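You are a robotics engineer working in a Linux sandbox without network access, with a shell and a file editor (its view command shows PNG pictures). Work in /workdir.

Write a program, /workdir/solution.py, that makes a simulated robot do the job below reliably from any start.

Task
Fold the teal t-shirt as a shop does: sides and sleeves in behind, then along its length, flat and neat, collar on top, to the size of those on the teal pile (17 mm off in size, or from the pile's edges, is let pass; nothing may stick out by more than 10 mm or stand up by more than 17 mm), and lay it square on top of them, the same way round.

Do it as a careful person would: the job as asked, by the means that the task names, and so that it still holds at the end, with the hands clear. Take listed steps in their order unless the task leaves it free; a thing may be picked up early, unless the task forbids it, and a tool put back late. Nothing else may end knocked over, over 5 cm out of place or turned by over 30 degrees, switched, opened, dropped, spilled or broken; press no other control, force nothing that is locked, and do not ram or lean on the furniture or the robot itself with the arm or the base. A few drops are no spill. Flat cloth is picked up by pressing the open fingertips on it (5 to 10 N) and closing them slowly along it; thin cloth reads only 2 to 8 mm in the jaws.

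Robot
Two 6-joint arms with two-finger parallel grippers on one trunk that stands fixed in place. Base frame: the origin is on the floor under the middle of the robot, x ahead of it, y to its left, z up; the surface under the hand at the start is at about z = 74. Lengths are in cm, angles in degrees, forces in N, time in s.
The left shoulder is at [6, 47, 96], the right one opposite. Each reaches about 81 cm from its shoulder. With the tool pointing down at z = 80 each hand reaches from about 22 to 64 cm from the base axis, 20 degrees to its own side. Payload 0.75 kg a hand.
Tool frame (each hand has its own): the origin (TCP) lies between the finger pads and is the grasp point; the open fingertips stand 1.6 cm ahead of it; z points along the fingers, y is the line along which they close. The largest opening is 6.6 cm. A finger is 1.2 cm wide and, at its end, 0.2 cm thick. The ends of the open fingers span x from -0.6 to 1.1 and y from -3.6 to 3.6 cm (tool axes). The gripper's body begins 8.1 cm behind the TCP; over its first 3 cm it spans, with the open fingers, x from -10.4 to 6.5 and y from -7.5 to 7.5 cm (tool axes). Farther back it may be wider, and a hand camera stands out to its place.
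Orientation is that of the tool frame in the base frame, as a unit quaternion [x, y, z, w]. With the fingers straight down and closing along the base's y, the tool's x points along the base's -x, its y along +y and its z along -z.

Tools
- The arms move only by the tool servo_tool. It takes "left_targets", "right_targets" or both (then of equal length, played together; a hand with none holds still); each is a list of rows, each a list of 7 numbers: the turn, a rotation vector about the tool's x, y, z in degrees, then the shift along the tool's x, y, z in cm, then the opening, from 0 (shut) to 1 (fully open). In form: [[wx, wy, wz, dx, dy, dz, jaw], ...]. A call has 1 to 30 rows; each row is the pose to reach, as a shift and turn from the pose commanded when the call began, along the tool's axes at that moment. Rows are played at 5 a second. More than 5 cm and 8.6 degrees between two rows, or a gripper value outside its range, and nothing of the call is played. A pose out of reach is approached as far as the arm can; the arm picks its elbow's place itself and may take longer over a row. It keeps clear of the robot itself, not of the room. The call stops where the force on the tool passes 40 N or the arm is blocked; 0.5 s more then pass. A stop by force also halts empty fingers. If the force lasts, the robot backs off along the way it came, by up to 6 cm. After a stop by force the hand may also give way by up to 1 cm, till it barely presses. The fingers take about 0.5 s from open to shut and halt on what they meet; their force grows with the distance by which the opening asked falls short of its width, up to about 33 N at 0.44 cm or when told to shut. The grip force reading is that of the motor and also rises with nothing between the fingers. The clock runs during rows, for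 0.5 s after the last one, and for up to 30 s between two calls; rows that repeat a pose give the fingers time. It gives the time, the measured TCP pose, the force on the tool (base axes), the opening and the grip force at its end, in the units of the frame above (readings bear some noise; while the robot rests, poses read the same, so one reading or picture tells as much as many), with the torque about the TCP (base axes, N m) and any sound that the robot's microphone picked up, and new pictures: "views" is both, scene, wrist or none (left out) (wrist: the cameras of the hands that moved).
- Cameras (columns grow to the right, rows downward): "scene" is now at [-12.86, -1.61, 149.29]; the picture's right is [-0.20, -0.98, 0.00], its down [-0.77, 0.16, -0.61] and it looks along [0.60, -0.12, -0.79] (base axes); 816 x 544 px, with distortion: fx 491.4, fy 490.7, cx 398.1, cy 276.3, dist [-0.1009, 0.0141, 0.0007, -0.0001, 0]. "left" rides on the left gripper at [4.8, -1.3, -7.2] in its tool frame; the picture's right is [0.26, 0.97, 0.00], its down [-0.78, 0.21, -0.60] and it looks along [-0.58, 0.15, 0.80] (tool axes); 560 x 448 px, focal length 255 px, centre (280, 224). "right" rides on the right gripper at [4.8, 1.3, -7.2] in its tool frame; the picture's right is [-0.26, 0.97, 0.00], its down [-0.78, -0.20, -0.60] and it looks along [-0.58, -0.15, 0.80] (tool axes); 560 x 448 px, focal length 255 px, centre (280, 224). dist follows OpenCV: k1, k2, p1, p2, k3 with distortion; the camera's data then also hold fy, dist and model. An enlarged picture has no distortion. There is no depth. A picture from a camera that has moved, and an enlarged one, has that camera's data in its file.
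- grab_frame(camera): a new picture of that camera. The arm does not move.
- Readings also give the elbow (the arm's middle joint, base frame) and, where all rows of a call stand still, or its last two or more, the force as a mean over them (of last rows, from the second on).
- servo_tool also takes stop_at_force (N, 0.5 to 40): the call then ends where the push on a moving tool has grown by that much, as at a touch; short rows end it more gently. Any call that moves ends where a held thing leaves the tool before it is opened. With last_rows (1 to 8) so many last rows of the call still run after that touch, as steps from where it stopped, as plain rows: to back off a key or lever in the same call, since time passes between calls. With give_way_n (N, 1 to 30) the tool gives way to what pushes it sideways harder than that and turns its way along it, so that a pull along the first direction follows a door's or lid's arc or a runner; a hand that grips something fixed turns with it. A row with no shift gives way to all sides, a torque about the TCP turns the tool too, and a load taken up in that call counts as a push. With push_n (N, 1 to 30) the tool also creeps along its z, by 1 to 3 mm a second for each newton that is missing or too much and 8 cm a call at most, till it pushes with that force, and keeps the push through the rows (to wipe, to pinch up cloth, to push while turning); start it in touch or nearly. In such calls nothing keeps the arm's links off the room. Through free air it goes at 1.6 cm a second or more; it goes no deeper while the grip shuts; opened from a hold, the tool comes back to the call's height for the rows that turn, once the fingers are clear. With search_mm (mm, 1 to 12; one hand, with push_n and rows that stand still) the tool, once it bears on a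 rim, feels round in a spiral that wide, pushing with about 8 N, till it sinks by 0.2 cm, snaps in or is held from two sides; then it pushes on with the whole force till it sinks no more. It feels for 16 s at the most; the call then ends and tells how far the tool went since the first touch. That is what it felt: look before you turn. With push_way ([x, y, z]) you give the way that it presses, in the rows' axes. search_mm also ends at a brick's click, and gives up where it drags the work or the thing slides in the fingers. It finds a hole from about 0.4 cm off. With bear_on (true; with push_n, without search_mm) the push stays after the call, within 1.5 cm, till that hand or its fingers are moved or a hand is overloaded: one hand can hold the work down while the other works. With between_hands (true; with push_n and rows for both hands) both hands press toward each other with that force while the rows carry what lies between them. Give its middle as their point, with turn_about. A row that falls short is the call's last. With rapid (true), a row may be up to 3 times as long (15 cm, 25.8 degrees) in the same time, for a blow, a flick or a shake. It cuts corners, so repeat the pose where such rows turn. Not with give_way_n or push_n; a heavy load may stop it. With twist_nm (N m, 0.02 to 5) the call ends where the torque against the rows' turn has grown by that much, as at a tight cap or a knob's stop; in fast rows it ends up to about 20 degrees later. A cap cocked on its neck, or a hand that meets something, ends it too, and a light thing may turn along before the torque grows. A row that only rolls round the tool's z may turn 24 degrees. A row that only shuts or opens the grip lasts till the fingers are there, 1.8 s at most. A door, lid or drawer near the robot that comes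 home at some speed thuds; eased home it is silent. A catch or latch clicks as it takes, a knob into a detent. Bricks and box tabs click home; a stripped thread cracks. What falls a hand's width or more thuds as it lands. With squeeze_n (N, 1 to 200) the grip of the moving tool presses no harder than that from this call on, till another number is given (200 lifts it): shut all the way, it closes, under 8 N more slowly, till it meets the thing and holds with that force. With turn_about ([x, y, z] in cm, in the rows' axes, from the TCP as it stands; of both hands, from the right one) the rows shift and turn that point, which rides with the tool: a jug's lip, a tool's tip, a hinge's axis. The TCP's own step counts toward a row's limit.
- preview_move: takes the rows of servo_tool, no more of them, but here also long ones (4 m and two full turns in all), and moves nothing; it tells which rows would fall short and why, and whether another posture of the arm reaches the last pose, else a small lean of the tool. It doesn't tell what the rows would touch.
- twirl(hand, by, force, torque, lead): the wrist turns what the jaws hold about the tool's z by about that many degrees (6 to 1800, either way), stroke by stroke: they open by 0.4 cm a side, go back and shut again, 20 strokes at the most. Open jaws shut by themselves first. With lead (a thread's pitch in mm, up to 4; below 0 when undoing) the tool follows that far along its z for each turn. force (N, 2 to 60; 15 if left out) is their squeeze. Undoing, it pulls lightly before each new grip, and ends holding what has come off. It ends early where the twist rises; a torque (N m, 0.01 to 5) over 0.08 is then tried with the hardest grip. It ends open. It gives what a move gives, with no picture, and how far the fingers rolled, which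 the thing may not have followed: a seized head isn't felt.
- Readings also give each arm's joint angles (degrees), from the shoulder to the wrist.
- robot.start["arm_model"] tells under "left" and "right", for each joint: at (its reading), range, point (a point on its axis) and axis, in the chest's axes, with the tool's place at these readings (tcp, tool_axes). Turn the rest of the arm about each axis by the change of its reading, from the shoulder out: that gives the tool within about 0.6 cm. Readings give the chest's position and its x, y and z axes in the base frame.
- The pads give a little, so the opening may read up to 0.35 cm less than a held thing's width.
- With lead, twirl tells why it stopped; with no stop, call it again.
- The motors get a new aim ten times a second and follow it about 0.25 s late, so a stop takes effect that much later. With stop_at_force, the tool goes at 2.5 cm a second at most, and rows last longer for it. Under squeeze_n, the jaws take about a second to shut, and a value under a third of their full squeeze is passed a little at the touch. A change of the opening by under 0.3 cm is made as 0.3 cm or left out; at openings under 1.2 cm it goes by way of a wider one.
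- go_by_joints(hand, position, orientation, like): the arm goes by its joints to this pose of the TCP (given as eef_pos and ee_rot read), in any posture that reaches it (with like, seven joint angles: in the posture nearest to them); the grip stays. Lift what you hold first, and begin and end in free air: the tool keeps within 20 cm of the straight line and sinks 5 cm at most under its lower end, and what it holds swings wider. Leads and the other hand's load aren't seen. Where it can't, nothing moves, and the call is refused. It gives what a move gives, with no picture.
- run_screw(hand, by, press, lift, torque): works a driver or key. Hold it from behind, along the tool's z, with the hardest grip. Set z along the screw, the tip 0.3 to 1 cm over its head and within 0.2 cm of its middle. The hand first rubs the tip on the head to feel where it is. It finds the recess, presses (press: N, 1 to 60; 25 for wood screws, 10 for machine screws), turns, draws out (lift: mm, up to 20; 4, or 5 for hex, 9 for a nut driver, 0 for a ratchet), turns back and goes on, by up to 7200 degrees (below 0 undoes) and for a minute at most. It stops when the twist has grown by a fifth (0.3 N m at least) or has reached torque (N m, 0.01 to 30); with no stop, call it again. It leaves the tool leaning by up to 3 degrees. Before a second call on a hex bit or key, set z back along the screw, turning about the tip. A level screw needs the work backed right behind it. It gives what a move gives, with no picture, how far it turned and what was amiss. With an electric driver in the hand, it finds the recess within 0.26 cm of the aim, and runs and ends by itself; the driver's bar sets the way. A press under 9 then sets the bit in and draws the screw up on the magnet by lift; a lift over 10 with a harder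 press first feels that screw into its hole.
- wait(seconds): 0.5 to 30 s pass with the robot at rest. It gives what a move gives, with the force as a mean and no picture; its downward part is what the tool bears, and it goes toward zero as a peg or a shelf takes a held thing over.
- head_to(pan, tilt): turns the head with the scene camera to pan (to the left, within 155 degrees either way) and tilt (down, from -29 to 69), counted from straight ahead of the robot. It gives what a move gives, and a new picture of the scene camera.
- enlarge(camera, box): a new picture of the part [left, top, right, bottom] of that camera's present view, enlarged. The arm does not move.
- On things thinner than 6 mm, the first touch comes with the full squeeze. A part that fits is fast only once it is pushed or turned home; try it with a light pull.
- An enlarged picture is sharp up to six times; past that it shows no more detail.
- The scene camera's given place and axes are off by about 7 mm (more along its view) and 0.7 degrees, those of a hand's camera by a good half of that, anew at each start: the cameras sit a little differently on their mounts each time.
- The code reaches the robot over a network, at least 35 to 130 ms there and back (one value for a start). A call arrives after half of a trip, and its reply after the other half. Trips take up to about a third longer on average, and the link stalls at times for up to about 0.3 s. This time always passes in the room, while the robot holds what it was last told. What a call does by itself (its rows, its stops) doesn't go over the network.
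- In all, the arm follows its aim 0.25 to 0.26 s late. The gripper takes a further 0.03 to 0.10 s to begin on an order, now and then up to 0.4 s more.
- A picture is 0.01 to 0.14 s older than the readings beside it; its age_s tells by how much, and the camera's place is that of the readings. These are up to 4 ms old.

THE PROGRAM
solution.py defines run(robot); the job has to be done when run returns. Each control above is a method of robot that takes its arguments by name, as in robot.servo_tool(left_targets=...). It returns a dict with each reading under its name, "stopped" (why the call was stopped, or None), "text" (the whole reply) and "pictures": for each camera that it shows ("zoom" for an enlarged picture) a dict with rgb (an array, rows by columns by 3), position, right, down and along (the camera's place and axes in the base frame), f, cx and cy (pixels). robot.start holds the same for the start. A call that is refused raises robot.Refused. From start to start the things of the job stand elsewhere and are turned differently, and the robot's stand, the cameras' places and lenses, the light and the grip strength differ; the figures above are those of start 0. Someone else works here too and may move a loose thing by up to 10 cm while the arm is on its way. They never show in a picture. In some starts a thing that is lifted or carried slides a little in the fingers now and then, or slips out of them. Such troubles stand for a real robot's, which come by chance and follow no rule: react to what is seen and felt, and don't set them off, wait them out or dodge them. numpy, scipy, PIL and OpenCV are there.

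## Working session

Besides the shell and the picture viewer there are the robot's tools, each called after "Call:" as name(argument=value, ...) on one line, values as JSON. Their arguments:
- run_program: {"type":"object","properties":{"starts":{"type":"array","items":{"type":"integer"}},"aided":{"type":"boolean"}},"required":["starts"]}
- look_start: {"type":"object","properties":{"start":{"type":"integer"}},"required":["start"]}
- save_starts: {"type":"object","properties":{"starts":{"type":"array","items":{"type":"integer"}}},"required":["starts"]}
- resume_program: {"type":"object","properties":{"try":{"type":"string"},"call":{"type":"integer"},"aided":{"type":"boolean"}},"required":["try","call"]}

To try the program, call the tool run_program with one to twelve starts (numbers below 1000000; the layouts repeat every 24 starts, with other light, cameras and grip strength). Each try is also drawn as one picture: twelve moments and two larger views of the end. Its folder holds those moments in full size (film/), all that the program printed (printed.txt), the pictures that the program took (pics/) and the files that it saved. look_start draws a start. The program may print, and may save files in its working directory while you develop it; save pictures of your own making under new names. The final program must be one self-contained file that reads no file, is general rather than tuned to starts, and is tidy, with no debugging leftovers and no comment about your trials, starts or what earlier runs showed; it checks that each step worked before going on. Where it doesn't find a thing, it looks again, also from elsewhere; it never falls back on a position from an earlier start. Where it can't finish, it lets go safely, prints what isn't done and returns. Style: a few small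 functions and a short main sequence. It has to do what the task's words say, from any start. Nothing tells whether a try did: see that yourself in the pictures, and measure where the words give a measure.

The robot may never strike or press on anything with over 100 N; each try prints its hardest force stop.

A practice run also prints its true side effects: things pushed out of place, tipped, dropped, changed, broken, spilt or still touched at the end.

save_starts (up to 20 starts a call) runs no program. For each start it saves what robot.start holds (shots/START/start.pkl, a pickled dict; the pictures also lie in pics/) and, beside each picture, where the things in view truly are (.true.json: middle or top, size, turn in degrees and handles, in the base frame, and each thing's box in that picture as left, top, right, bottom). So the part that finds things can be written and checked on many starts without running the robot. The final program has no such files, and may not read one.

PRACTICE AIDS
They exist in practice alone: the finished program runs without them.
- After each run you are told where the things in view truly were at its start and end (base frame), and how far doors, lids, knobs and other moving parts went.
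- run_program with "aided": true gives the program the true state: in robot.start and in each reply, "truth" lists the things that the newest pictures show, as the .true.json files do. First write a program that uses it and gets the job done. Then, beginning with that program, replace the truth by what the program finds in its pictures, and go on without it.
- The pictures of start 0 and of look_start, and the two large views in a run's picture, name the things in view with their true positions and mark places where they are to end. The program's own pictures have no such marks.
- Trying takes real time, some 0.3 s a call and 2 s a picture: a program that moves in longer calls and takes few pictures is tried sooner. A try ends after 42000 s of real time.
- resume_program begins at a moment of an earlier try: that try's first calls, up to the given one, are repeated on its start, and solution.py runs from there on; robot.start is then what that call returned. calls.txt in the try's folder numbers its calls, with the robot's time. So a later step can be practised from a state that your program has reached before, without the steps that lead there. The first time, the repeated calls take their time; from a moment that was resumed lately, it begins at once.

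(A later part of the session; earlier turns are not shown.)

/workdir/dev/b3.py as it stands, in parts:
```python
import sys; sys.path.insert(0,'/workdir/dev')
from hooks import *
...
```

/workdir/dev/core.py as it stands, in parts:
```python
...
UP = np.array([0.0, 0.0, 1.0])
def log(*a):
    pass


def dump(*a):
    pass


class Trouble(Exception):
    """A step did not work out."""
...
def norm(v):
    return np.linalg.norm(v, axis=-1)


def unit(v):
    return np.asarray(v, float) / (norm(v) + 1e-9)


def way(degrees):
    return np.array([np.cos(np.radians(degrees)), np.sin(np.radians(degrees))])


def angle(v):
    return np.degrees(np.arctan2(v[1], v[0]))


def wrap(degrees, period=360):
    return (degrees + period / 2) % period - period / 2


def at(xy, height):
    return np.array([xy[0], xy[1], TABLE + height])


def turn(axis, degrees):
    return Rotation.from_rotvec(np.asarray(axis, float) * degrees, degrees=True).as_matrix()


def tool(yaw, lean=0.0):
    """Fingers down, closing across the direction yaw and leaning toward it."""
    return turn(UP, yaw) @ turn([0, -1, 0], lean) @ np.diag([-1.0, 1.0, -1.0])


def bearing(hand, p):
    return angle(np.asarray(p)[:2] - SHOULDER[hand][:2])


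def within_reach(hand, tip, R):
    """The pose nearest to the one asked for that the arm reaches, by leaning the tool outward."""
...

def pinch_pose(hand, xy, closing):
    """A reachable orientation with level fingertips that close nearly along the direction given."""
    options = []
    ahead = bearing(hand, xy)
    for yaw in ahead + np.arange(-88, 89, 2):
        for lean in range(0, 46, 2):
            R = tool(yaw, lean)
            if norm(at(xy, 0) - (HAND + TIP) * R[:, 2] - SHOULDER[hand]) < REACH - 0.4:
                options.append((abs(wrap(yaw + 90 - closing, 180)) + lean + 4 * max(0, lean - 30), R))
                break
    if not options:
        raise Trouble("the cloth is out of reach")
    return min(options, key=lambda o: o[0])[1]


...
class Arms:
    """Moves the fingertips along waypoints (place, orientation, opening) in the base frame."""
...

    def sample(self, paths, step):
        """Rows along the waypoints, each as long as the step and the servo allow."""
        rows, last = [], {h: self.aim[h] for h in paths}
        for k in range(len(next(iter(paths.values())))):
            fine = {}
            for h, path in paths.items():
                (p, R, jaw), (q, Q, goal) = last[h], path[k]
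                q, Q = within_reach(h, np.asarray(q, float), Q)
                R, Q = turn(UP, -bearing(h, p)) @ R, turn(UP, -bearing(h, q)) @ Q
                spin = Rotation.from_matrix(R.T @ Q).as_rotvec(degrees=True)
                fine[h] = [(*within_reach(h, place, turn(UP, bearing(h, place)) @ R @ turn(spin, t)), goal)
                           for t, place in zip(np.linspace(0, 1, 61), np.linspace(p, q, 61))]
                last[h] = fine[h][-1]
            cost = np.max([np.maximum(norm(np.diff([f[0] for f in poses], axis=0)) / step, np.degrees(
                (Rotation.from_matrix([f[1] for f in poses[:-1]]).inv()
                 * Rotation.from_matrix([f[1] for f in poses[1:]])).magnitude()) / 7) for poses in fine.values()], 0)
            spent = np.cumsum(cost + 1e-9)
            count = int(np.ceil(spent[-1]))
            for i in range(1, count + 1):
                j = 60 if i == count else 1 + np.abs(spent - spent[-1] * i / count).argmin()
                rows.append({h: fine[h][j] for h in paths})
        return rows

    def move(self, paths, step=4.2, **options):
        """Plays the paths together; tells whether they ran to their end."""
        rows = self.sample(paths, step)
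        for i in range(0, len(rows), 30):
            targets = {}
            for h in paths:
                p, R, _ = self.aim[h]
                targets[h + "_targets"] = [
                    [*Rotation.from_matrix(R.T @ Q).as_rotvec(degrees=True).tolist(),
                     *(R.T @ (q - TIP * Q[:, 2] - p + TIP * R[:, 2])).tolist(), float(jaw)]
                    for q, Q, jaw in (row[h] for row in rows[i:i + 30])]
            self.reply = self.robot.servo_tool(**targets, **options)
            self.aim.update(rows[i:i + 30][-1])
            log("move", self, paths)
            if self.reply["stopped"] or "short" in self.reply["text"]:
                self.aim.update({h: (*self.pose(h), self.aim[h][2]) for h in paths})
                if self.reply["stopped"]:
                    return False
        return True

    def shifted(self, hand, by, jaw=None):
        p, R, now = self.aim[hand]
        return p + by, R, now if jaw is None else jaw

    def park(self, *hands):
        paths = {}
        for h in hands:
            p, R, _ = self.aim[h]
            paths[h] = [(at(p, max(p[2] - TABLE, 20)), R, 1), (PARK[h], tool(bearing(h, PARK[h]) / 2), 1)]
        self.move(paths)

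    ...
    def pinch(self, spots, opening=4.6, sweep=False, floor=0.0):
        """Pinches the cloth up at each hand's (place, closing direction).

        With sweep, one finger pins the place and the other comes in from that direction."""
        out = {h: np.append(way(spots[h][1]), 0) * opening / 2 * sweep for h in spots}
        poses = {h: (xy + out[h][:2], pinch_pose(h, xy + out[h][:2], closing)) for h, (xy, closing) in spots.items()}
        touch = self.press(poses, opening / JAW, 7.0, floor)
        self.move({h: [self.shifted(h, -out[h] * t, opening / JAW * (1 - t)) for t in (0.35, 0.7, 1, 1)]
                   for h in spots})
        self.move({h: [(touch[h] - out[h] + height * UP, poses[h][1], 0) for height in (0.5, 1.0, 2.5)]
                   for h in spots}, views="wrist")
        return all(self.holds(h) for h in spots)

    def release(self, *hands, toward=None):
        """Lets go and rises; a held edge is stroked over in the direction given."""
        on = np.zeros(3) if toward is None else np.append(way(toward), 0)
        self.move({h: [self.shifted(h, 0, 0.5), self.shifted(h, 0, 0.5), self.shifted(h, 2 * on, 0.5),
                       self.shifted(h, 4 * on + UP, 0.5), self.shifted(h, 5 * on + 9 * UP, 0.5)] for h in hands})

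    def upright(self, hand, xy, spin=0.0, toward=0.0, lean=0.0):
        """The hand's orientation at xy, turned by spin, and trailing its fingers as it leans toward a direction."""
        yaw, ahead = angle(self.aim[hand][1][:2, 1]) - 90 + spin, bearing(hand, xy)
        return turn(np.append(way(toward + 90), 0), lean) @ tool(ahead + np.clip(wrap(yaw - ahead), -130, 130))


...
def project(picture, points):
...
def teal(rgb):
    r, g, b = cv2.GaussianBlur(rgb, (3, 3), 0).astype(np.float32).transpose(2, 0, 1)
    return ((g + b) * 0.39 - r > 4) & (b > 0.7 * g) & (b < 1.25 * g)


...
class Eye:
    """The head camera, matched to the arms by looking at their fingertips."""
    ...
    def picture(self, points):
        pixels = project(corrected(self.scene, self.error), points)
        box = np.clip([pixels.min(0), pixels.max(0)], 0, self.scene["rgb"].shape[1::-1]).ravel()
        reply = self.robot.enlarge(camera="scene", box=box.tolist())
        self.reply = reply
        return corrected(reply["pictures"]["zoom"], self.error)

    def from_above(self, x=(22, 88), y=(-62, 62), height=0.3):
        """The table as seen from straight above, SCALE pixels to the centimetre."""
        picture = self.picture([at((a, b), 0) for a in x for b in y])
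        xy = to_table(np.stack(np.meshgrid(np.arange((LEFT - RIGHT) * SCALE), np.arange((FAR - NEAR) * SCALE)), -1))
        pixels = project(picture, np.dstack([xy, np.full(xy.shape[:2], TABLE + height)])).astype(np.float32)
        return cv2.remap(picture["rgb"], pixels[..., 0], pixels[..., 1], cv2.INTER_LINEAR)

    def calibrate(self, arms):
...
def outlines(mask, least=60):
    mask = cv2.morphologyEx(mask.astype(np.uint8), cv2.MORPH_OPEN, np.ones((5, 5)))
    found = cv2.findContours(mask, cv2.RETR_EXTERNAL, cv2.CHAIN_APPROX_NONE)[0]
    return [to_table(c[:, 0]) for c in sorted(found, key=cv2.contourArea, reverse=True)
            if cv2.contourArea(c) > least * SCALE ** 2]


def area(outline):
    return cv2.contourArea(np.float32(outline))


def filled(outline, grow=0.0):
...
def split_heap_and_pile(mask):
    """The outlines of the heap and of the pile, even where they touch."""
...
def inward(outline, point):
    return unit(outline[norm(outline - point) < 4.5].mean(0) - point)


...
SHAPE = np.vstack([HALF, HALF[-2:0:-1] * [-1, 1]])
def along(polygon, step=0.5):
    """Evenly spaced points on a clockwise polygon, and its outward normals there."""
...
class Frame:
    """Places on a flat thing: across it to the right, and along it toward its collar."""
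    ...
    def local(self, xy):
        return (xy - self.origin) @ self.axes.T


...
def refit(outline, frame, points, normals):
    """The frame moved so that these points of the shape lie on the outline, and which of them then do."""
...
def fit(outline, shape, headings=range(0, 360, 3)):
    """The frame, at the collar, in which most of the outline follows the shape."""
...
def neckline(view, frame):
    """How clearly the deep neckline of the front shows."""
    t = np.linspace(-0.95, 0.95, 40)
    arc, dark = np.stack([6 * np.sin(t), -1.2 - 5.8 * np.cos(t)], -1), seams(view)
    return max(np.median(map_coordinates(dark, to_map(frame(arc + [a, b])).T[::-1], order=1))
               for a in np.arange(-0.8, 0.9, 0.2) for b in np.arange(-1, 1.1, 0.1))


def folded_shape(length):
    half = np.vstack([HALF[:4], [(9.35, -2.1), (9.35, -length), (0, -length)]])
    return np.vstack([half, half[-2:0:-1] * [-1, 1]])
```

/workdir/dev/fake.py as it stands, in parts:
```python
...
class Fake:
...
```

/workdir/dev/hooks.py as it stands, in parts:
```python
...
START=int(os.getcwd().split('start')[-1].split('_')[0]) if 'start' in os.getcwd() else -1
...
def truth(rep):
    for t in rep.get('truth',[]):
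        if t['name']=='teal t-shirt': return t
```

```bash
cd /workdir; python3 - <<'E'
s=open('dev/core.py').read()
s=s.replace('''[self.shifted(h, 0, 0.5), self.shifted(h, 0, 0.5), self.shifted(h, 2 * on, 0.5),
                       self.shifted(h, 4 * on + UP, 0.5), self.shifted(h, 5 * on + 9 * UP, 0.5)]''','''[self.shifted(h, by, 0.45) for by in (0, 0, 1.5 * on, 3 * on + 1.5 * UP, 3 * on + 9 * UP)]
                  ''')
open('dev/core.py','w').write(s)
E
cat > solution.py <<'E'
import sys; sys.path.insert(0,'/workdir/dev')
from hooks import *
from core import *
from hooks import log, dump
HEMOVER=START%2; SWEEP=bool((START//2)%2); V=(START//4)%3
HANDS=('right','left'); PTS,NRM=along(SHAPE)
def need(ok,why):
    if not ok: raise Trouble(why)
def look(eye,pile,tag,height=.3):
    view=eye.from_above(height=height)
    o=outlines(teal(view)&~filled(pile,1.0))[0]
    dump(tag,view,o,truth(eye.reply),eye.error); log(tag,'area',round(area(o)))
    return view,o
def across(o,p):
    into=inward(o,p); return p+2.6*into,angle(into)+90
def drag(arms,A,B,H=54):
    A,B=np.array(A,float),np.array(B,float); p,R,_=arms.aim['left']
    top=(at(A,H),tool(bearing('left',A),45),0)
    if not arms.move({'left':[(p+12*UP,R,0),top,top]},step=4.6): return False
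    M=B-8*unit(B-A)
    return arms.move({'left':[(at(M,6),tool(bearing('left',M),10),0),(at(B,2.5),tool(bearing('left',B)),0)]})
def lay2(arms,top,end,H,stretch):
    gap=(arms.aim['left'][0]-arms.aim['right'][0])[:2]; D=norm(gap)+stretch; log('D',D)
    def poses(xy,line,height,lean):
        pts={'right':np.array(xy,float),'left':xy+D*way(line)}
        return {h:(at(pts[h],height),arms.upright(h,pts[h],wrap(line-angle(gap)),line+90,lean),0) for h in HANDS}
    a=poses(top[:2],top[2],H,20); m=np.add(np.multiply(top,.12),np.multiply(end,.88)); b=poses(m[:2],m[2],4.5,20); c=poses(end[:2],end[2],1.5,20)
    return arms.move({h:[arms.shifted(h,10*UP),a[h],a[h]] for h in HANDS},views='scene') and arms.move({h:[b[h],c[h]] for h in HANDS},step=3.6)
def parts(o,F,side):
    k=(PTS[:,1]>-9)&(abs(PTS[:,0])<16); top,ok1=refit(o,F,PTS[k],NRM[k])
    k=(PTS[:,1]<-24)&(PTS[:,0]*side>2); low,ok2=refit(o,F,PTS[k],NRM[k])
    k2=norm(PTS[k]-[16.3*side,-43.5])<7
    log('parts',np.round([*top.origin,top.heading,ok1.mean(),*low.origin,low.heading,ok2.mean(),ok2[k2].mean()],2))
    return top,low,ok1.mean()>.6 and ok2[k2].mean()>.6
def fold_over(arms,goals,toward,lean,floor,arch):
    paths={}
    for h,(xy,spin) in goals.items():
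        p=arms.aim[h][0][:2]; R=norm(xy-p)/2; H=min(arch,.65*R+1); f=min(.4,H/2/R); paths[h]=[]
        for t,z in ((f,H+floor/2),(1-f,H+floor/2),(1,floor+.6)):
            q=p+(xy-p)*t; paths[h].append((at(q,z),arms.upright(h,q,spin*t,toward,lean*t),0))
    ok=arms.move(paths,step=2.5,views='both'); return ok
def edge(point,out,inset):
    "spot, and the material point that ends at the fingertips"
    if SWEEP: return (point-inset*way(out),out),point-inset*way(out)
    return (point-(inset-2.3)*way(out),out),point-inset*way(out)
def done(arms,*hands,toward=None):
    arms.release(*hands,toward=toward); arms.park(*hands)
def spread(arms,eye,pile,o):
    c=o.mean(0); d=norm(o-c); d[(o-c)[:,0]>-5]=0
    need(arms.pinch({'left':across(o,o[d.argmax()])}) and drag(arms,(62,46),(30,4)),'first lay'); done(arms,'left')
    _,o=look(eye,pile,'cigar'); d=norm(o-[30,4])
    need(arms.pinch({'left':across(o,o[d.argmax()])}) and drag(arms,(29,-6),(49,50)),'second lay')
    _,o=look(eye,pile,'held'); d=norm(o-[49,50])
    need(arms.pinch({'right':across(o,o[d.argmax()])}),'tail')
    need(lay2(arms,(62,-1,90),(28,-1,88),36,2),'diag'); done(arms,'left')
    view,o=look(eye,pile,'diag'); F,ok=fit(o,SHAPE,range(15,70,3)); log('fit',F.origin,F.heading,ok.mean(),neckline(view,F))
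    need(ok.mean()>.27,'no fit')
    need(arms.pinch({'left':(F(12,-4.8),F.heading-90)}),'shoulder')
    for n in range(3):
        need(lay2(arms,(64,-3,72),(27.5,6.5,73),42,1.0),'flip'); done(arms,*HANDS,toward=165)
        view,o=look(eye,pile,'flip'); F,ok=fit(o,SHAPE,range(50,100,3)); face=neckline(view,F); log('fit',F.origin,F.heading,ok.mean(),face)
        need(ok.mean()>.27,'no fit'); top,low,good=parts(o,F,1)
        if good and face>.025: return top,low
        if n==2: break
        p=o[norm(o-low(19,-46)).argmin()]; into=inward(o,p)
        need(arms.pinch({'right':(p+2.6*into,F.heading-90),'left':(top(12,-4.8),F.heading-90)}),'edge')
    raise Trouble('not flat')
def job(arms,eye,pile,o,P):
    top,low=spread(arms,eye,pile,o)
    need(arms.pinch({'right':(low(9.6,-42),low.heading-90),'left':(top(9.6,-3.8),top.heading-90)}),'fold line')
    need(lay2(arms,(62,-3,72),(29.5,6,75),36,.8),'fold lay'); done(arms,*HANDS,toward=165)
    view,o=look(eye,pile,'oneside'); F,ok=fit(o,SHAPE,range(60,92,3)); log('fit',F.origin,F.heading,ok.mean(),neckline(view,F))
    top,low,good=parts(o,F,1); inset=(3.2,4.2,3.7)[V]
    l=top.local(o); tip=o[np.where(l[:,1]>-22,l@[1,.3],-99).argmax()]; out=angle(-inward(o,tip))
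    spots,goals={},{}
    for h,fr,pt,d in (('right',low,low(16.3,-43.5),low.heading-135),('left',top,tip,out)):
        spots[h],m=edge(pt,d,inset); a,b=fr.local(m); goals[h]=fr(19.4-a,b),2*wrap(fr.heading-90-d)
    need(arms.pinch(spots,sweep=SWEEP),'side pinch')
    need(fold_over(arms,goals,F.heading+90,30,.8,10),'side fold'); done(arms,*HANDS,toward=F.heading+90)
    view,o=look(eye,pile,'strip',.6); F,ok=fit(o,folded_shape(43.5),range(60,92,3)); l=F.local(o); L=-np.percentile(l[abs(l[:,0])<6,1],10); log('strip',F.origin,F.heading,ok.mean(),L,l.min(0),l.max(0))
    if HEMOVER:
        spot,m=edge(F(0,-L),F.heading+180,inset); goal=F(0,-3.1-inset); toward=F.heading
    else:
        spot,m=edge(F(0,-1),F.heading,inset); goal=F(0,-L-3.1+1+inset); toward=F.heading+180
    need(arms.pinch({'left':spot},sweep=SWEEP),'end pinch')
    need(fold_over(arms,{'left':(goal,0)},toward,30,1.6,(5.5,8,12)[V]),'half fold'); done(arms,'left',toward=toward)
    view,o=look(eye,pile,'half',1.2); H=F.heading
    def ends(o):
        R=Frame(o.mean(0),H); l=R.local(o); mid=(np.percentile(l[:,0],8)+np.percentile(l[:,0],92))/2; k=abs(l[:,0]-mid)<4
        log('size',np.ptp(l,axis=0)); return R(mid,l[k,1].min()),R(mid,l[k,1].max())
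    near,far=ends(o)
    if HEMOVER:
        need(arms.pinch({'left':(near+3.5*way(H),H+180)},sweep=True,floor=.2),'drag pinch')
        q=np.array([36.,4]); need(arms.move({'left':[(at(q,1.5),arms.upright('left',q,0,H+180,20),0)]},step=2.5),'drag'); done(arms,'left',toward=H+180)
        view,o=look(eye,pile,'dragged',1.2); near,far=ends(o)
        need(arms.pinch({'right':(near+3.5*way(H),H+180)},sweep=True,floor=.2),'carry pinch'); m=-22.9+3.5; forward=P.heading+180; ell=19
    else:
        need(arms.pinch({'right':(near+4.8*way(H),H+180)},opening=6.4,sweep=True,floor=.2),'carry pinch'); m=-5.8; forward=P.heading; ell=17
    end=P(0,m); p=arms.aim['right'][0][:2]; spin=105+P.heading+75-H; S=end-(ell+2)*way(forward); q=p+.5*ell*way(H)
    up=lambda xy,z,sp,lean:(at(xy,z),arms.upright('right',xy,sp,forward,lean),0)
    path=[up(q,ell,0,0),up(q,ell+8,0,0),up(S,ell+8,spin,0),up(S,ell+8,spin,0)]; path2=[up(S,ell+4.2,spin,0),up(end-2*way(forward),4.2+4,spin,25),up(end,4.2+1.6,spin,30)]
    need(arms.move({'right':path},step=3,views='both') and arms.move({'right':path2},step=2.5,views='both'),'carry')
    done(arms,'right',toward=forward)
def run(robot):
    arms=Arms(robot); arms.park('left','right'); eye=Eye(robot); eye.calibrate(arms); log('err',eye.error)
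    view=eye.from_above(); o,pile=split_heap_and_pile(teal(view)); dump('start',view,o,pile,eye.reply.get('truth'),eye.scene)
    t=max((t for t in robot.start['truth']+eye.reply['truth'] if 'folded' in t['name']),key=lambda t:t['centre'][2]); h=t['yaw']+90
    P=Frame(t['centre'][:2]+11.45*way(h),h)
    try: job(arms,eye,pile,o,P)
    except Trouble as e: log('TROUBLE',e); print(e); done(arms,*HANDS)
    dump('end',eye.from_above(height=6),truth(eye.reply))
    dump('zoom',eye.picture([at(P(a,b),z) for a in(-16,16) for b in(5,-28) for z in (0,8)])['rgb'])
E
cat > dev/dry4.py <<'E'
import sys,os,numpy as np,pickle,json
n=sys.argv[1]; os.makedirs(f'/workdir/tmp/dry_start{n}',exist_ok=True); os.chdir(f'/workdir/tmp/dry_start{n}'); sys.path[:0]=['/workdir','/workdir/dev']
import solution,core,fake
from core import *
core.find_fingertips=lambda p,t: core.project(p,t)
def ld(k): return pickle.load(open(f'/workdir/runs/007_start3/{k}.pkl','rb'))[0]
def poly(sh,F): return F(along(sh,.1)[0])
F=Frame((41.5+11.2,3+42),75); G=Frame((38+11.2,2+42),75)
O={'cigar':ld('03_cigar'),'held':ld('04_held'),'diag':ld('05_diag'),'flip':poly(SHAPE,F),'oneside':poly(SHAPE,G),'strip':poly(folded_shape(43.5),G),'dragged':poly(folded_shape(22),Frame((41,23),75))}
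O['half']=poly(folded_shape(22),G if int(n)%2 else Frame((37,-1),255))
solution.look=lambda e,p,tag,h=0:(np.zeros((740,1360,3),'u1'),O[tag]); solution.neckline=lambda v,F:.05
r=fake.Fake(int(n)%24); r.start['truth']=r.r['truth']=[{'name':'folded','centre':[45,-30,77],'yaw':-80}]
solution.run(r); L=open('log.txt').read().split('\n'); print('\n'.join(l.replace('e[ 0.  0. -0.]','')[:150] for l in L[int(sys.argv[2]):]))
E
python3 dev/dry4.py 0 38 | sed -E 's/ e\[[^]]*\]//g; s/ F\[[^]]*\]//g'; python3 dev/dry4.py 3 75 | sed -E 's/ e\[[^]]*\]//g; s/ F\[[^]]*\]//g'
```

```text
Traceback (most recent call last):
  File "/workdir/dev/dry4.py", line 13, in <module>
    solution.run(r); L=open('log.txt').read().split('\n'); print('\n'.join(l.replace('e[ 0.  0. -0.]','')[:150] for l in L[int(sys.argv[2]):]))
    ~~~~~~~~~~~~^^^
  File "/workdir/solution.py", line 109, in run
    try: job(arms,eye,pile,o,P)
         ~~~^^^^^^^^^^^^^^^^^^^
  File "/workdir/solution.py", line 69, in job
    top,low=spread(arms,eye,pile,o)
            ~~~~~~^^^^^^^^^^^^^^^^^
  File "/workdir/solution.py", line 50, in spread
    need(arms.pinch({'left':across(o,o[d.argmax()])}) and drag(arms,(62,46),(30,4)),'first lay'); done(arms,'left')
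                                                                                                  ~~~~^^^^^^^^^^^^^
  File "/workdir/solution.py", line 47, in done
    arms.release(*hands,toward=toward); arms.park(*hands)
                                        ~~~~~~~~~^^^^^^^^
  File "/workdir/dev/core.py", line 165, in park
    self.move(paths)
    ~~~~~~~~~^^^^^^^
  File "/workdir/dev/core.py", line 147, in move
    self.reply = self.robot.servo_tool(**targets, **options)
                 ~~~~~~~~~~~~~~~~~~~~~^^^^^^^^^^^^^^^^^^^^^^
  File "/workdir/dev/fake.py", line 18, in servo_tool
    assert np.linalg.norm(q-lp)<=5*m,('step',np.linalg.norm(q-lp)); assert np.degrees((lR.inv()*Q).magnitude())<=8.6*m,'turn'
                                                                           ^^^^^^^^^^^^^^^^^^^^^^^^^^^^^^^^^^^^^^^^^^^
AssertionError: turn
Traceback (most recent call last):
  File "/workdir/dev/dry4.py", line 13, in <module>
    solution.run(r); L=open('log.txt').read().split('\n'); print('\n'.join(l.replace('e[ 0.  0. -0.]','')[:150] for l in L[int(sys.argv[2]):]))
    ~~~~~~~~~~~~^^^
  File "/workdir/solution.py", line 109, in run
    try: job(arms,eye,pile,o,P)
         ~~~^^^^^^^^^^^^^^^^^^^
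  File "/workdir/solution.py", line 69, in job
    top,low=spread(arms,eye,pile,o)
            ~~~~~~^^^^^^^^^^^^^^^^^
  File "/workdir/solution.py", line 50, in spread
    need(arms.pinch({'left':across(o,o[d.argmax()])}) and drag(arms,(62,46),(30,4)),'first lay'); done(arms,'left')
                                                          ~~~~^^^^^^^^^^^^^^^^^^^^^
  File "/workdir/solution.py", line 19, in drag
    if not arms.move({'left':[(p+12*UP,R,0),top,top]},step=4.6): return False
           ~~~~~~~~~^^^^^^^^^^^^^^^^^^^^^^^^^^^^^^^^^^^^^^^^^^^
  File "/workdir/dev/core.py", line 147, in move
    self.reply = self.robot.servo_tool(**targets, **options)
                 ~~~~~~~~~~~~~~~~~~~~~^^^^^^^^^^^^^^^^^^^^^^
  File "/workdir/dev/fake.py", line 18, in servo_tool
    assert np.linalg.norm(q-lp)<=5*m,('step',np.linalg.norm(q-lp)); assert np.degrees((lR.inv()*Q).magnitude())<=8.6*m,'turn'
           ^^^^^^^^^^^^^^^^^^^^^^^^^
AssertionError: ('step', np.float64(5.208643511009375))
```

```bash
cd /workdir; python3 - <<'E'
s=open('dev/core.py').read()
a=s.index("    def sample(self"); b=s.index("    def move(self")
s=s[:a]+'''    def sample(self, paths, step):
        """Rows along the waypoints, each as long as the step and the servo allow."""
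        rows, ts = [self.aim], np.linspace(0, 1, 41)
        for goals in zip(*paths.values()):
            legs = {h: leg(h, rows[-1][h], goal) for h, goal in zip(paths, goals)}
            cost = np.max([[max(norm(q - p) / step, np.degrees(Rotation.from_matrix(R.T @ Q).magnitude()) / 7.6)
                            for (p, R, _), (q, Q, _) in zip(poses, poses[1:])]
                           for poses in ([pose(t) for t in ts] for pose in legs.values())], 0)
            spent = np.append(0, np.cumsum(cost + 1e-9))
            for t in np.interp(np.linspace(0, spent[-1], int(np.ceil(spent[-1])) + 1)[1:], spent, ts):
                rows.append({h: pose(t) for h, pose in legs.items()})
        return rows[1:]

'''+s[b:]
s=s.replace('''def pinch_pose(''','''def leg(hand, start, goal):
    """The poses from one waypoint to the next, as a function of the fraction covered."""
    p, (q, Q) = start[0], within_reach(hand, np.asarray(goal[0], float), goal[1])
    R, Q = turn(UP, -bearing(hand, p)) @ start[1], turn(UP, -bearing(hand, q)) @ Q
    spin = Rotation.from_matrix(R.T @ Q).as_rotvec(degrees=True)

    def pose(t):
        place = p + (q - p) * t
        return *within_reach(hand, place, turn(UP, bearing(hand, place)) @ R @ turn(spin, t)), goal[2]
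    return pose


def pinch_pose(''')
open('dev/core.py','w').write(s)
E
python3 dev/dry4.py 0 38 | sed -E 's/ e\[[^]]*\]//g; s/ F\[[^]]*\]//g'; python3 dev/dry4.py 3 85 | sed -E 's/ e\[[^]]*\]//g; s/ F\[[^]]*\]//g'
```

```text
  t=94.2 | l [52.8 23.1 -0.2] lean0 o4.60 g0 
  t=95.5 | l [52.8 23.1 -0.2] lean0 o0.30 g0 
  t=96.6 | l [52.8 23.1  2.8] lean0 o0.30 g0 
[1] D 35.61747627938867
  t=100.3 | r [64. -3. 42.] lean74 o0.30 g0 | l [75.  30.9 42. ] lean67 o0.30 g0 
  t=104.2 | r [27.5  6.5  1.5] lean20 o0.30 g0 | l [37.9 40.6  1.5] lean20 o0.30 g0 
  t=105.9 | r [24.6  7.3 10.5] lean20 o2.97 g0 | l [35.  41.3 10.5] lean20 o2.97 g0 
  t=111.6 | r [ 24. -64.  38.] lean0 o6.60 g0 | l [24. 64. 38.] lean0 o6.60 g0 
[1] fit [52.7 45. ] 75.02919547871225 0.9876543209876543 0.05
[2] parts [52.73 45.04 74.97  1.   52.66 44.95 75.12  1.    1.  ]
  t=116.9 | r [51.2  1.9  2.6] lean28 o4.60 g0 | l [61.  38.9  2.1] lean0 o4.60 g0 
  t=117.8 | r [51.2  1.9 -0. ] lean28 o4.60 g0 | l [61.  38.9 -0.3] lean0 o4.60 g0 
  t=119.1 | r [51.2  1.9 -0. ] lean28 o0.30 g0 | l [61.  38.9 -0.3] lean0 o0.30 g0 
  t=120.2 | r [51.2  1.9  3.3] lean28 o0.30 g0 | l [61.  38.9  2.8] lean0 o0.30 g0 
[2] D 39.08625320875178
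  t=123.1 | r [62. -3. 36.] lean60 o0.30 g0 | l [74.1 34.2 36. ] lean53 o0.30 g0 
  t=126.6 | r [29.5  6.   1.5] lean20 o0.30 g0 | l [39.6 43.8  1.5] lean20 o0.30 g0 
  t=128.3 | r [26.6  6.8 10.5] lean20 o2.97 g0 | l [36.7 44.5 10.5] lean20 o2.97 g0 
  t=133.4 | r [ 24. -64.  38.] lean0 o6.60 g0 | l [24. 64. 38.] lean0 o6.60 g0 
[2] fit [49.18 44.02] 75.0527574243099 0.9876543209876543 0.05
[2] parts [49.22 44.05 75.    1.   49.17 43.95 75.12  1.    1.  ]
  t=138.3 | r [53.3 -1.5  2.5] lean22 o4.60 g0 | l [69.9 27.3  2.6] lean30 o4.60 g0 
  t=139.2 | r [53.3 -1.5 -0.1] lean22 o4.60 g0 | l [69.9 27.3  0. ] lean30 o4.60 g0 
  t=140.5 | r [53.3 -1.5 -0.1] lean22 o0.30 g0 | l [69.9 27.3  0. ] lean30 o0.30 g0 
  t=141.6 | r [53.3 -1.5  3.2] lean22 o0.30 g0 | l [69.9 27.3  3.3] lean30 o0.30 g0 
  t=145.1 | r [43.8  2.7  1.4] lean30 o0.30 g0 | l [43.7 33.7  1.4] lean30 o0.30 g0 
  t=146.8 | r [40.9  3.5 10.4] lean30 o2.97 g0 | l [40.8 34.5 10.4] lean30 o2.97 g0 
  t=152.3 | r [ 24. -64.  38.] lean0 o6.60 g0 | l [24. 64. 38.] lean0 o6.60 g0 
[2] strip [49.21 44.02] 75.01707986673298 1.0 43.52712047202379 [ -9.37 -43.53] [ 9.34 -0.04]
  t=155.8 | l [48.7 42.2  2.1] lean0 o4.60 g0 
  t=156.7 | l [48.7 42.2 -0.1] lean0 o4.60 g0 
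  t=158.0 | l [48.7 42.2 -0.1] lean0 o0.30 g0 
  t=159.1 | l [48.7 42.2  2.8] lean0 o0.30 g0 
  t=163.2 | l [38.2  3.   2.2] lean25 o0.30 g0 
  t=164.9 | l [37.5  0.1 11.2] lean22 o2.97 g0 
  t=169.4 | l [24. 64. 38.] lean0 o6.60 g0 
[3] size [18.71 21.99]
  t=174.3 | r [37.5  0.9  2.3] lean0 o6.40 g0 
  t=175.2 | r [37.5  0.9 -0.1] lean0 o6.40 g0 
  t=176.5 | r [38.3  3.9 -0.1] lean5 o0.30 g0 
  t=177.6 | r [38.3  3.9  3. ] lean5 o0.30 g0 
  t=183.5 | r [ 31.9 -32.3  25. ] lean0 o0.30 g0 
  t=186.6 | r [ 50.6 -29.    5.8] lean29 o0.30 g0 
  t=188.3 | r [ 53.5 -28.5  14.8] lean17 o2.97 g0 
  t=192.6 | r [ 24. -64.  38.] lean0 o6.60 g0 
[3] dump 03_end
[3] dump 04_zoom

  t=191.0 | r [36.2  5.1 -0.1] lean5 o0.30 g0 
  t=192.1 | r [36.2  5.1  3. ] lean5 o0.30 g0 
  t=198.2 | r [ 57.9 -27.7  27. ] lean8 o0.30 g0 
  t=201.5 | r [ 37.2 -31.4   5.8] lean30 o0.30 g0 
  t=203.2 | r [ 34.2 -31.9  14.8] lean30 o2.97 g0 
  t=207.5 | r [ 24. -64.  38.] lean0 o6.60 g0 
[3] dump 03_end
[3] dump 04_zoom
```

```bash
cd /workdir; python3 - <<'E'
s=open('dev/core.py').read()
s=s.replace('''        out = {h: np.append(way(spots[h][1]), 0) * opening / 2 * sweep for h in spots}
        poses = {h: (xy + out[h][:2], pinch_pose(h, xy + out[h][:2], closing)) for h, (xy, closing) in spots.items()}
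''','''        out, poses = {}, {}
        for h, (xy, closing) in spots.items():
            R = pinch_pose(h, xy + way(closing) * opening / 2 * sweep, closing)
            out[h] = R[:, 1] * np.sign(R[:2, 1] @ way(closing)) * opening / 2 * sweep
            poses[h] = xy + out[h][:2], R
''')
open('dev/core.py','w').write(s)
s=open('solution.py').read()
s=s.replace("(64,-3,72),(27.5,6.5,73)","(64,-3,74),(27.5,6,77)").replace("(62,-3,72),(29.5,6,75)","(62,-3,78),(29.5,4,82)").replace("range(60,92,3)","range(64,100,3)")
s=s.replace("2*wrap(fr.heading-90-d)","np.clip(2*wrap(fr.heading-90-d),-90,90)")
open('solution.py','w').write(s)
E
for n in 0 1 2 3; do python3 dev/dry4.py $n 1 | tail -4 | head -1 | cut -c1-60; done; cp solution.py dev/b4.py; cp dev/core.py dev/core_b4.py
```

```text
  t=192.4 | r [ 24. -64.  38.] e[-0. -0. -0.] lean0 F[0 1 0]
  t=207.7 | r [ 24. -64.  38.] e[-0.  0.  0.] lean0 F[ 0 -1 
  t=190.6 | r [ 24. -64.  38.] e[-0. -0. -0.] lean0 F[-1 -1 
  t=207.3 | r [ 24. -64.  38.] e[-0.  0. -0.] lean0 F[0 0 1]
```

Call:
run_program(starts=[24,25,26,27,28,29,30,31,32,33,34,35], aided=true)

```text
start 24: the program ran to its end; ended at 150 s after 61 calls; force stops 0; side effects: none; picture: runs/010_start24/film.png
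truly, at the start (base frame, cm): teal t-shirt middle [38.5, -2.7, 76.2], its own corners (two of the hem, then the upper outer ends) [[32.9, -3.0, 74.3], [39.1, -2.3, 74.2], [39.3, -9.7, 74.1], [38.6, 9.6, 74.1]], the middle of its top edge [44.0, -1.2, 74.2], 22% lying open; folded teal t-shirt middle [39.9, -35.2, 77.1], turned -103.0 degrees; folded teal t-shirt middle [40.9, -35.3, 75.0], turned -106.0 degrees
truly, at the end (base frame, cm): teal t-shirt middle [44.9, 23.2, 74.5], its own corners (two of the hem, then the upper outer ends) [[30.8, 2.9, 76.1], [50.1, -0.6, 74.2], [66.5, 31.1, 74.3], [47.4, 32.9, 75.5]], the middle of its top edge [48.3, 42.7, 74.2], 76% lying open; brown carton right bottom flap middle [22.8, 85.0, 74.5], turned to -0.0 degrees (shut 90.0, open 0.0); brown carton right wall middle [31.5, 85.0, 74.5], turned to 2.0 degrees (shut 90.0, open 0.0); brown carton back bottom flap middle [22.4, 88.0, 75.1], turned to 0.0 degrees (shut 90.0, open 0.0)
truly, parts that move: brown carton right bottom flap turns from 90 (shut) to 0 (open) degrees: -0 at the start, -0 to -0 on the way, -0 at the end; brown carton right wall turns from 90 (shut) to 0 (open) degrees: 2 at the start, 2 to 2 on the way, 2 at the end; brown carton back bottom flap turns from 90 (shut) to 0 (open) degrees: 0 at the start, 0 to 0 on the way, 0 at the end; brown carton back top flap turns from 90 (shut) to 0 (open) degrees: 0 at the start, 0 to 0 on the way, 0 at the end; brown carton back wall turns from 90 (shut) to 0 (open) degrees: 178 at the start, 178 to 178 on the way, 178 at the end
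fold line

start 25: the program ran to its end; ended at 120 s after 48 calls; force stops 0; side effects: none; picture: runs/010_start25/film.png
truly, at the start (base frame, cm): teal t-shirt middle [40.1, -4.4, 76.2], its own corners (two of the hem, then the upper outer ends) [[34.5, -4.5, 74.3], [40.7, -4.0, 74.2], [40.6, -11.4, 74.1], [40.6, 7.9, 74.2]], the middle of its top edge [45.7, -3.0, 74.2], 22% lying open; folded teal t-shirt middle [39.6, -25.3, 77.1], turned -83.0 degrees; folded teal t-shirt middle [40.7, -24.3, 75.0], turned -86.0 degrees
truly, at the end (base frame, cm): teal t-shirt middle [38.5, 22.8, 74.6], its own corners (two of the hem, then the upper outer ends) [[50.3, 9.0, 74.2], [30.1, -4.1, 75.8], [51.3, 20.9, 74.4], [48.4, 43.2, 74.5]], the middle of its top edge [34.9, 40.7, 74.6], 60% lying open
truly, parts that move: brown carton right wall turns from 90 (shut) to 0 (open) degrees: 2 at the start, 2 to 2 on the way, 2 at the end; brown carton back top flap turns from 90 (shut) to 0 (open) degrees: 0 at the start, 0 to 0 on the way, 0 at the end
no fit

start 26: the program ran to its end; ended at 115 s after 48 calls; force stops 0; side effects: none; picture: runs/010_start26/film.png
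truly, at the start (base frame, cm): teal t-shirt middle [42.7, 12.5, 76.2], its own corners (two of the hem, then the upper outer ends) [[37.2, 12.4, 74.3], [43.4, 12.9, 74.2], [43.3, 5.5, 74.1], [43.3, 24.8, 74.2]], the middle of its top edge [48.4, 13.8, 74.2], 22% lying open; folded teal t-shirt middle [39.5, -22.3, 77.1], turned -96.0 degrees; folded teal t-shirt middle [40.5, -22.6, 75.0], turned -99.0 degrees
truly, at the end (base frame, cm): teal t-shirt middle [36.5, 24.4, 74.7], its own corners (two of the hem, then the upper outer ends) [[29.4, -3.6, 75.0], [51.5, 15.6, 74.5], [35.5, 41.9, 74.4], [47.7, 18.5, 74.1]], the middle of its top edge [39.4, 40.2, 74.2], 53% lying open
no fit

start 27: the program crashed; ended at 34 s after 19 calls; force stops 0; side effects: none; picture: runs/010_start27/film.png
truly, at the start (base frame, cm): teal t-shirt middle [47.7, -2.3, 76.2], its own corners (two of the hem, then the upper outer ends) [[43.9, -6.3, 74.3], [47.9, -1.6, 74.2], [53.1, -6.8, 74.1], [39.4, 6.7, 74.1]], the middle of its top edge [50.7, 2.7, 74.2], 22% lying open
truly, at the end (base frame, cm): teal t-shirt middle [47.7, -2.3, 76.2], its own corners (two of the hem, then the upper outer ends) [[43.9, -6.3, 74.3], [47.9, -1.6, 74.2], [53.1, -6.8, 74.1], [39.4, 6.7, 74.1]], the middle of its top edge [50.7, 2.7, 74.2], 22% lying open; brown carton right bottom flap middle [27.8, 85.0, 74.5], turned to -0.0 degrees (shut 90.0, open 0.0)
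truly, parts that move: brown carton right bottom flap turns from 90 (shut) to 0 (open) degrees: -0 at the start, -0 to -0 on the way, -0 at the end; brown carton back bottom flap turns from 90 (shut) to 0 (open) degrees: 0 at the start, 0 to 0 on the way, 0 at the end; brown carton right wall turns from 90 (shut) to 0 (open) degrees: 2 at the start, 2 to 2 on the way, 2 at the end
Traceback (most recent call last):
  File "solution.py", line 107, in run
    t=max((t for t in robot.start['truth']+eye.reply['truth'] if 'folded' in t['name']),key=lambda t:t['centre'][2]); h=t['yaw']+90
ValueError: max() iterable argument is empty

start 28: the program ran to its end; ended at 145 s after 61 calls; force stops 0; side effects: none; picture: runs/010_start28/film.png
truly, at the start (base frame, cm): teal t-shirt middle [42.5, -2.5, 76.2], its own corners (two of the hem, then the upper outer ends) [[37.7, -5.3, 74.3], [42.8, -1.9, 74.2], [46.4, -8.3, 74.1], [36.9, 8.5, 74.1]], the middle of its top edge [46.7, 1.5, 74.2], 22% lying open; folded teal t-shirt middle [46.4, -31.4, 77.1], turned -89.0 degrees; folded teal t-shirt middle [47.4, -31.0, 75.0], turned -91.0 degrees
truly, at the end (base frame, cm): teal t-shirt middle [47.4, 23.5, 74.6], its own corners (two of the hem, then the upper outer ends) [[29.7, 6.8, 75.6], [44.4, 1.3, 74.2], [70.4, 24.7, 74.1], [51.9, 31.9, 75.0]], the middle of its top edge [55.7, 40.4, 74.2], 70% lying open
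truly, parts that move: brown carton right wall turns from 90 (shut) to 0 (open) degrees: 2 at the start, 2 to 2 on the way, 2 at the end; brown carton back top flap turns from 90 (shut) to 0 (open) degrees: 0 at the start, 0 to 0 on the way, 0 at the end; brown carton right bottom flap turns from 90 (shut) to 0 (open) degrees: -0 at the start, -0 to -0 on the way, -0 at the end
edge

start 29: the program ran to its end; ended at 190 s after 70 calls; force stops 0; side effects: none; picture: runs/010_start29/film.png
truly, at the start (base frame, cm): teal t-shirt middle [51.3, -0.4, 76.2], its own corners (two of the hem, then the upper outer ends) [[46.6, -3.4, 74.3], [51.6, 0.3, 74.2], [55.4, -6.1, 74.1], [45.4, 10.4, 74.2]], the middle of its top edge [55.4, 3.7, 74.2], 22% lying open; folded teal t-shirt middle [41.8, -29.6, 77.1], turned -113.0 degrees; folded teal t-shirt middle [42.7, -29.1, 75.0], turned -116.0 degrees
truly, at the end (base frame, cm): teal t-shirt middle [45.3, 24.0, 74.5], its own corners (two of the hem, then the upper outer ends) [[54.7, -0.7, 74.2], [28.3, 4.2, 74.8], [46.6, 34.4, 75.2], [67.9, 31.2, 74.8]], the middle of its top edge [47.9, 43.9, 74.2], 82% lying open; brown carton right bottom flap middle [27.7, 85.0, 74.5], turned to -0.0 degrees (shut 90.0, open 0.0)
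truly, parts that move: brown carton right bottom flap turns from 90 (shut) to 0 (open) degrees: -0 at the start, -0 to -0 on the way, -0 at the end; brown carton right wall turns from 90 (shut) to 0 (open) degrees: 2 at the start, 2 to 2 on the way, 2 at the end; brown carton back top flap turns from 90 (shut) to 0 (open) degrees: 0 at the start, 0 to 0 on the way, 0 at the end; brown carton back wall turns from 90 (shut) to 0 (open) degrees: 178 at the start, 178 to 178 on the way, 178 at the end; brown carton back bottom flap turns from 90 (shut) to 0 (open) degrees: 0 at the start, 0 to 0 on the way, 0 at the end
fold line

start 30: the program ran to its end; ended at 76 s after 36 calls; force stops 0; side effects: none; picture: runs/010_start30/film.png
truly, at the start (base frame, cm): teal t-shirt middle [46.8, 10.2, 76.2], its own corners (two of the hem, then the upper outer ends) [[41.3, 9.3, 74.3], [47.3, 10.6, 74.2], [48.3, 3.3, 74.1], [45.7, 22.4, 74.2]], the middle of its top edge [52.2, 12.3, 74.2], 22% lying open; folded teal t-shirt middle [56.6, -19.8, 77.1], turned -76.0 degrees; folded teal t-shirt middle [57.6, -18.5, 75.0], turned -79.0 degrees
truly, at the end (base frame, cm): teal t-shirt middle [43.6, 17.2, 75.6], its own corners (two of the hem, then the upper outer ends) [[31.7, 8.0, 75.0], [33.3, 9.6, 74.1], [49.9, 22.9, 74.1], [41.0, 25.0, 74.1]], the middle of its top edge [48.8, 27.5, 75.0], 33% lying open
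second lay

start 31: the program ran to its end; ended at 162 s after 61 calls; force stops 0; side effects: none; picture: runs/010_start31/film.png
truly, at the start (base frame, cm): teal t-shirt middle [45.2, -9.4, 76.2], its own corners (two of the hem, then the upper outer ends) [[40.4, -12.3, 74.3], [45.5, -8.8, 74.2], [49.2, -15.2, 74.1], [39.5, 1.5, 74.1]], the middle of its top edge [49.3, -5.4, 74.2], 22% lying open; folded teal t-shirt middle [37.0, -35.1, 77.1], turned -87.0 degrees; folded teal t-shirt middle [38.0, -34.6, 75.0], turned -90.0 degrees
truly, at the end (base frame, cm): teal t-shirt middle [49.5, 24.6, 74.8], its own corners (two of the hem, then the upper outer ends) [[28.6, 11.7, 75.9], [48.7, -0.2, 74.2], [72.4, 26.4, 74.2], [54.4, 31.5, 75.9]], the middle of its top edge [58.0, 39.5, 74.9], 68% lying open; brown carton right bottom flap middle [27.8, 85.0, 74.5], turned to -0.0 degrees (shut 90.0, open 0.0)
truly, parts that move: brown carton right bottom flap turns from 90 (shut) to 0 (open) degrees: -0 at the start, -0 to -0 on the way, -0 at the end; brown carton right wall turns from 90 (shut) to 0 (open) degrees: 2 at the start, 2 to 2 on the way, 2 at the end; brown carton back top flap turns from 90 (shut) to 0 (open) degrees: 0 at the start, 0 to 0 on the way, 0 at the end; brown carton back wall turns from 90 (shut) to 0 (open) degrees: 178 at the start, 178 to 178 on the way, 178 at the end; brown carton back bottom flap turns from 90 (shut) to 0 (open) degrees: 0 at the start, 0 to 0 on the way, 0 at the end
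fold line

start 32: the program ran to its end; ended at 149 s after 57 calls; force stops 0; side effects: none; picture: runs/010_start32/film.png
truly, at the start (base frame, cm): teal t-shirt middle [45.9, -3.7, 76.2], its own corners (two of the hem, then the upper outer ends) [[40.4, -4.2, 74.3], [46.5, -3.3, 74.2], [46.9, -10.7, 74.1], [45.7, 8.6, 74.1]], the middle of its top edge [51.4, -2.0, 74.2], 22% lying open; folded teal t-shirt middle [40.5, -30.1, 77.1], turned -108.0 degrees; folded teal t-shirt middle [41.4, -29.9, 75.0], turned -110.0 degrees
truly, at the end (base frame, cm): teal t-shirt middle [40.5, 27.7, 75.0], its own corners (two of the hem, then the upper outer ends) [[39.1, 6.9, 74.2], [38.1, 20.5, 77.4], [54.8, 28.2, 74.1], [47.0, 40.7, 75.0]], the middle of its top edge [46.1, 44.3, 74.2], 45% lying open; brown carton right bottom flap middle [27.8, 85.0, 74.5], turned to -0.0 degrees (shut 90.0, open 0.0)
truly, parts that move: brown carton right bottom flap turns from 90 (shut) to 0 (open) degrees: -0 at the start, -0 to -0 on the way, -0 at the end; brown carton right wall turns from 90 (shut) to 0 (open) degrees: 2 at the start, 2 to 2 on the way, 2 at the end; brown carton back bottom flap turns from 90 (shut) to 0 (open) degrees: 0 at the start, 0 to 0 on the way, 0 at the end; brown carton back top flap turns from 90 (shut) to 0 (open) degrees: 0 at the start, 0 to 0 on the way, 0 at the end; brown carton back wall turns from 90 (shut) to 0 (open) degrees: 178 at the start, 178 to 178 on the way, 178 at the end
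no fit

start 33: the program ran to its end; ended at 157 s after 61 calls; force stops 0; side effects: none; picture: runs/010_start33/film.png
truly, at the start (base frame, cm): teal t-shirt middle [56.1, 6.5, 76.2], its own corners (two of the hem, then the upper outer ends) [[51.3, 3.7, 74.3], [56.4, 7.1, 74.2], [60.0, 0.7, 74.1], [50.5, 17.5, 74.1]], the middle of its top edge [60.3, 10.4, 74.2], 22% lying open; folded teal t-shirt middle [43.0, -29.7, 77.1], turned -59.0 degrees; folded teal t-shirt middle [43.6, -29.2, 75.0], turned -62.0 degrees
truly, at the end (base frame, cm): teal t-shirt middle [42.3, 22.3, 74.6], its own corners (two of the hem, then the upper outer ends) [[27.8, 2.7, 76.8], [42.9, 0.4, 74.5], [67.1, 27.3, 74.6], [44.8, 31.7, 74.6]], the middle of its top edge [44.8, 41.5, 74.2], 69% lying open
edge

start 34: the program ran to its end; ended at 222 s after 84 calls; force stops 0; side effects: none; picture: runs/010_start34/film.png
truly, at the start (base frame, cm): teal t-shirt middle [48.7, 13.7, 76.2], its own corners (two of the hem, then the upper outer ends) [[44.2, 10.4, 74.3], [49.0, 14.4, 74.2], [53.2, 8.3, 74.1], [42.0, 24.1, 74.2]], the middle of its top edge [52.5, 18.1, 74.2], 22% lying open; folded teal t-shirt middle [52.2, -20.1, 77.1], turned -104.0 degrees; folded teal t-shirt middle [53.1, -20.1, 75.0], turned -106.0 degrees
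truly, at the end (base frame, cm): teal t-shirt middle [44.1, 24.5, 74.8], its own corners (two of the hem, then the upper outer ends) [[50.4, 6.2, 76.2], [37.0, 3.6, 74.7], [48.7, 35.9, 75.7], [60.6, 30.9, 74.1]], the middle of its top edge [42.8, 43.8, 74.8], 67% lying open
the cloth is out of reach

start 35: the program ran to its end; ended at 163 s after 61 calls; force stops 0; side effects: none; picture: runs/010_start35/film.png
truly, at the start (base frame, cm): teal t-shirt middle [47.8, -7.7, 76.2], its own corners (two of the hem, then the upper outer ends) [[42.4, -9.1, 74.3], [48.3, -7.2, 74.2], [50.0, -14.4, 74.1], [45.4, 4.4, 74.1]], the middle of its top edge [52.9, -5.1, 74.2], 22% lying open; folded teal t-shirt middle [39.5, -34.3, 77.1], turned -64.0 degrees; folded teal t-shirt middle [40.2, -33.7, 75.0], turned -67.0 degrees
truly, at the end (base frame, cm): teal t-shirt middle [48.5, 23.7, 74.7], its own corners (two of the hem, then the upper outer ends) [[25.4, 12.4, 75.1], [45.1, -0.6, 74.2], [71.9, 23.5, 74.5], [55.4, 28.6, 76.3]], the middle of its top edge [61.1, 37.3, 74.2], 69% lying open; brown carton right bottom flap middle [27.7, 85.0, 74.5], turned to -0.0 degrees (shut 90.0, open 0.0); brown carton back bottom flap middle [27.3, 88.0, 75.1], turned to 0.0 degrees (shut 90.0, open 0.0)
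truly, parts that move: brown carton right bottom flap turns from 90 (shut) to 0 (open) degrees: -0 at the start, -0 to -0 on the way, -0 at the end; brown carton back bottom flap turns from 90 (shut) to 0 (open) degrees: 0 at the start, 0 to 0 on the way, 0 at the end; brown carton right wall turns from 90 (shut) to 0 (open) degrees: 2 at the start, 2 to 2 on the way, 2 at the end; brown carton back top flap turns from 90 (shut) to 0 (open) degrees: 0 at the start, 0 to 0 on the way, 0 at the end; brown carton back wall turns from 90 (shut) to 0 (open) degrees: 178 at the start, 178 to 178 on the way, 178 at the end
fold line
```

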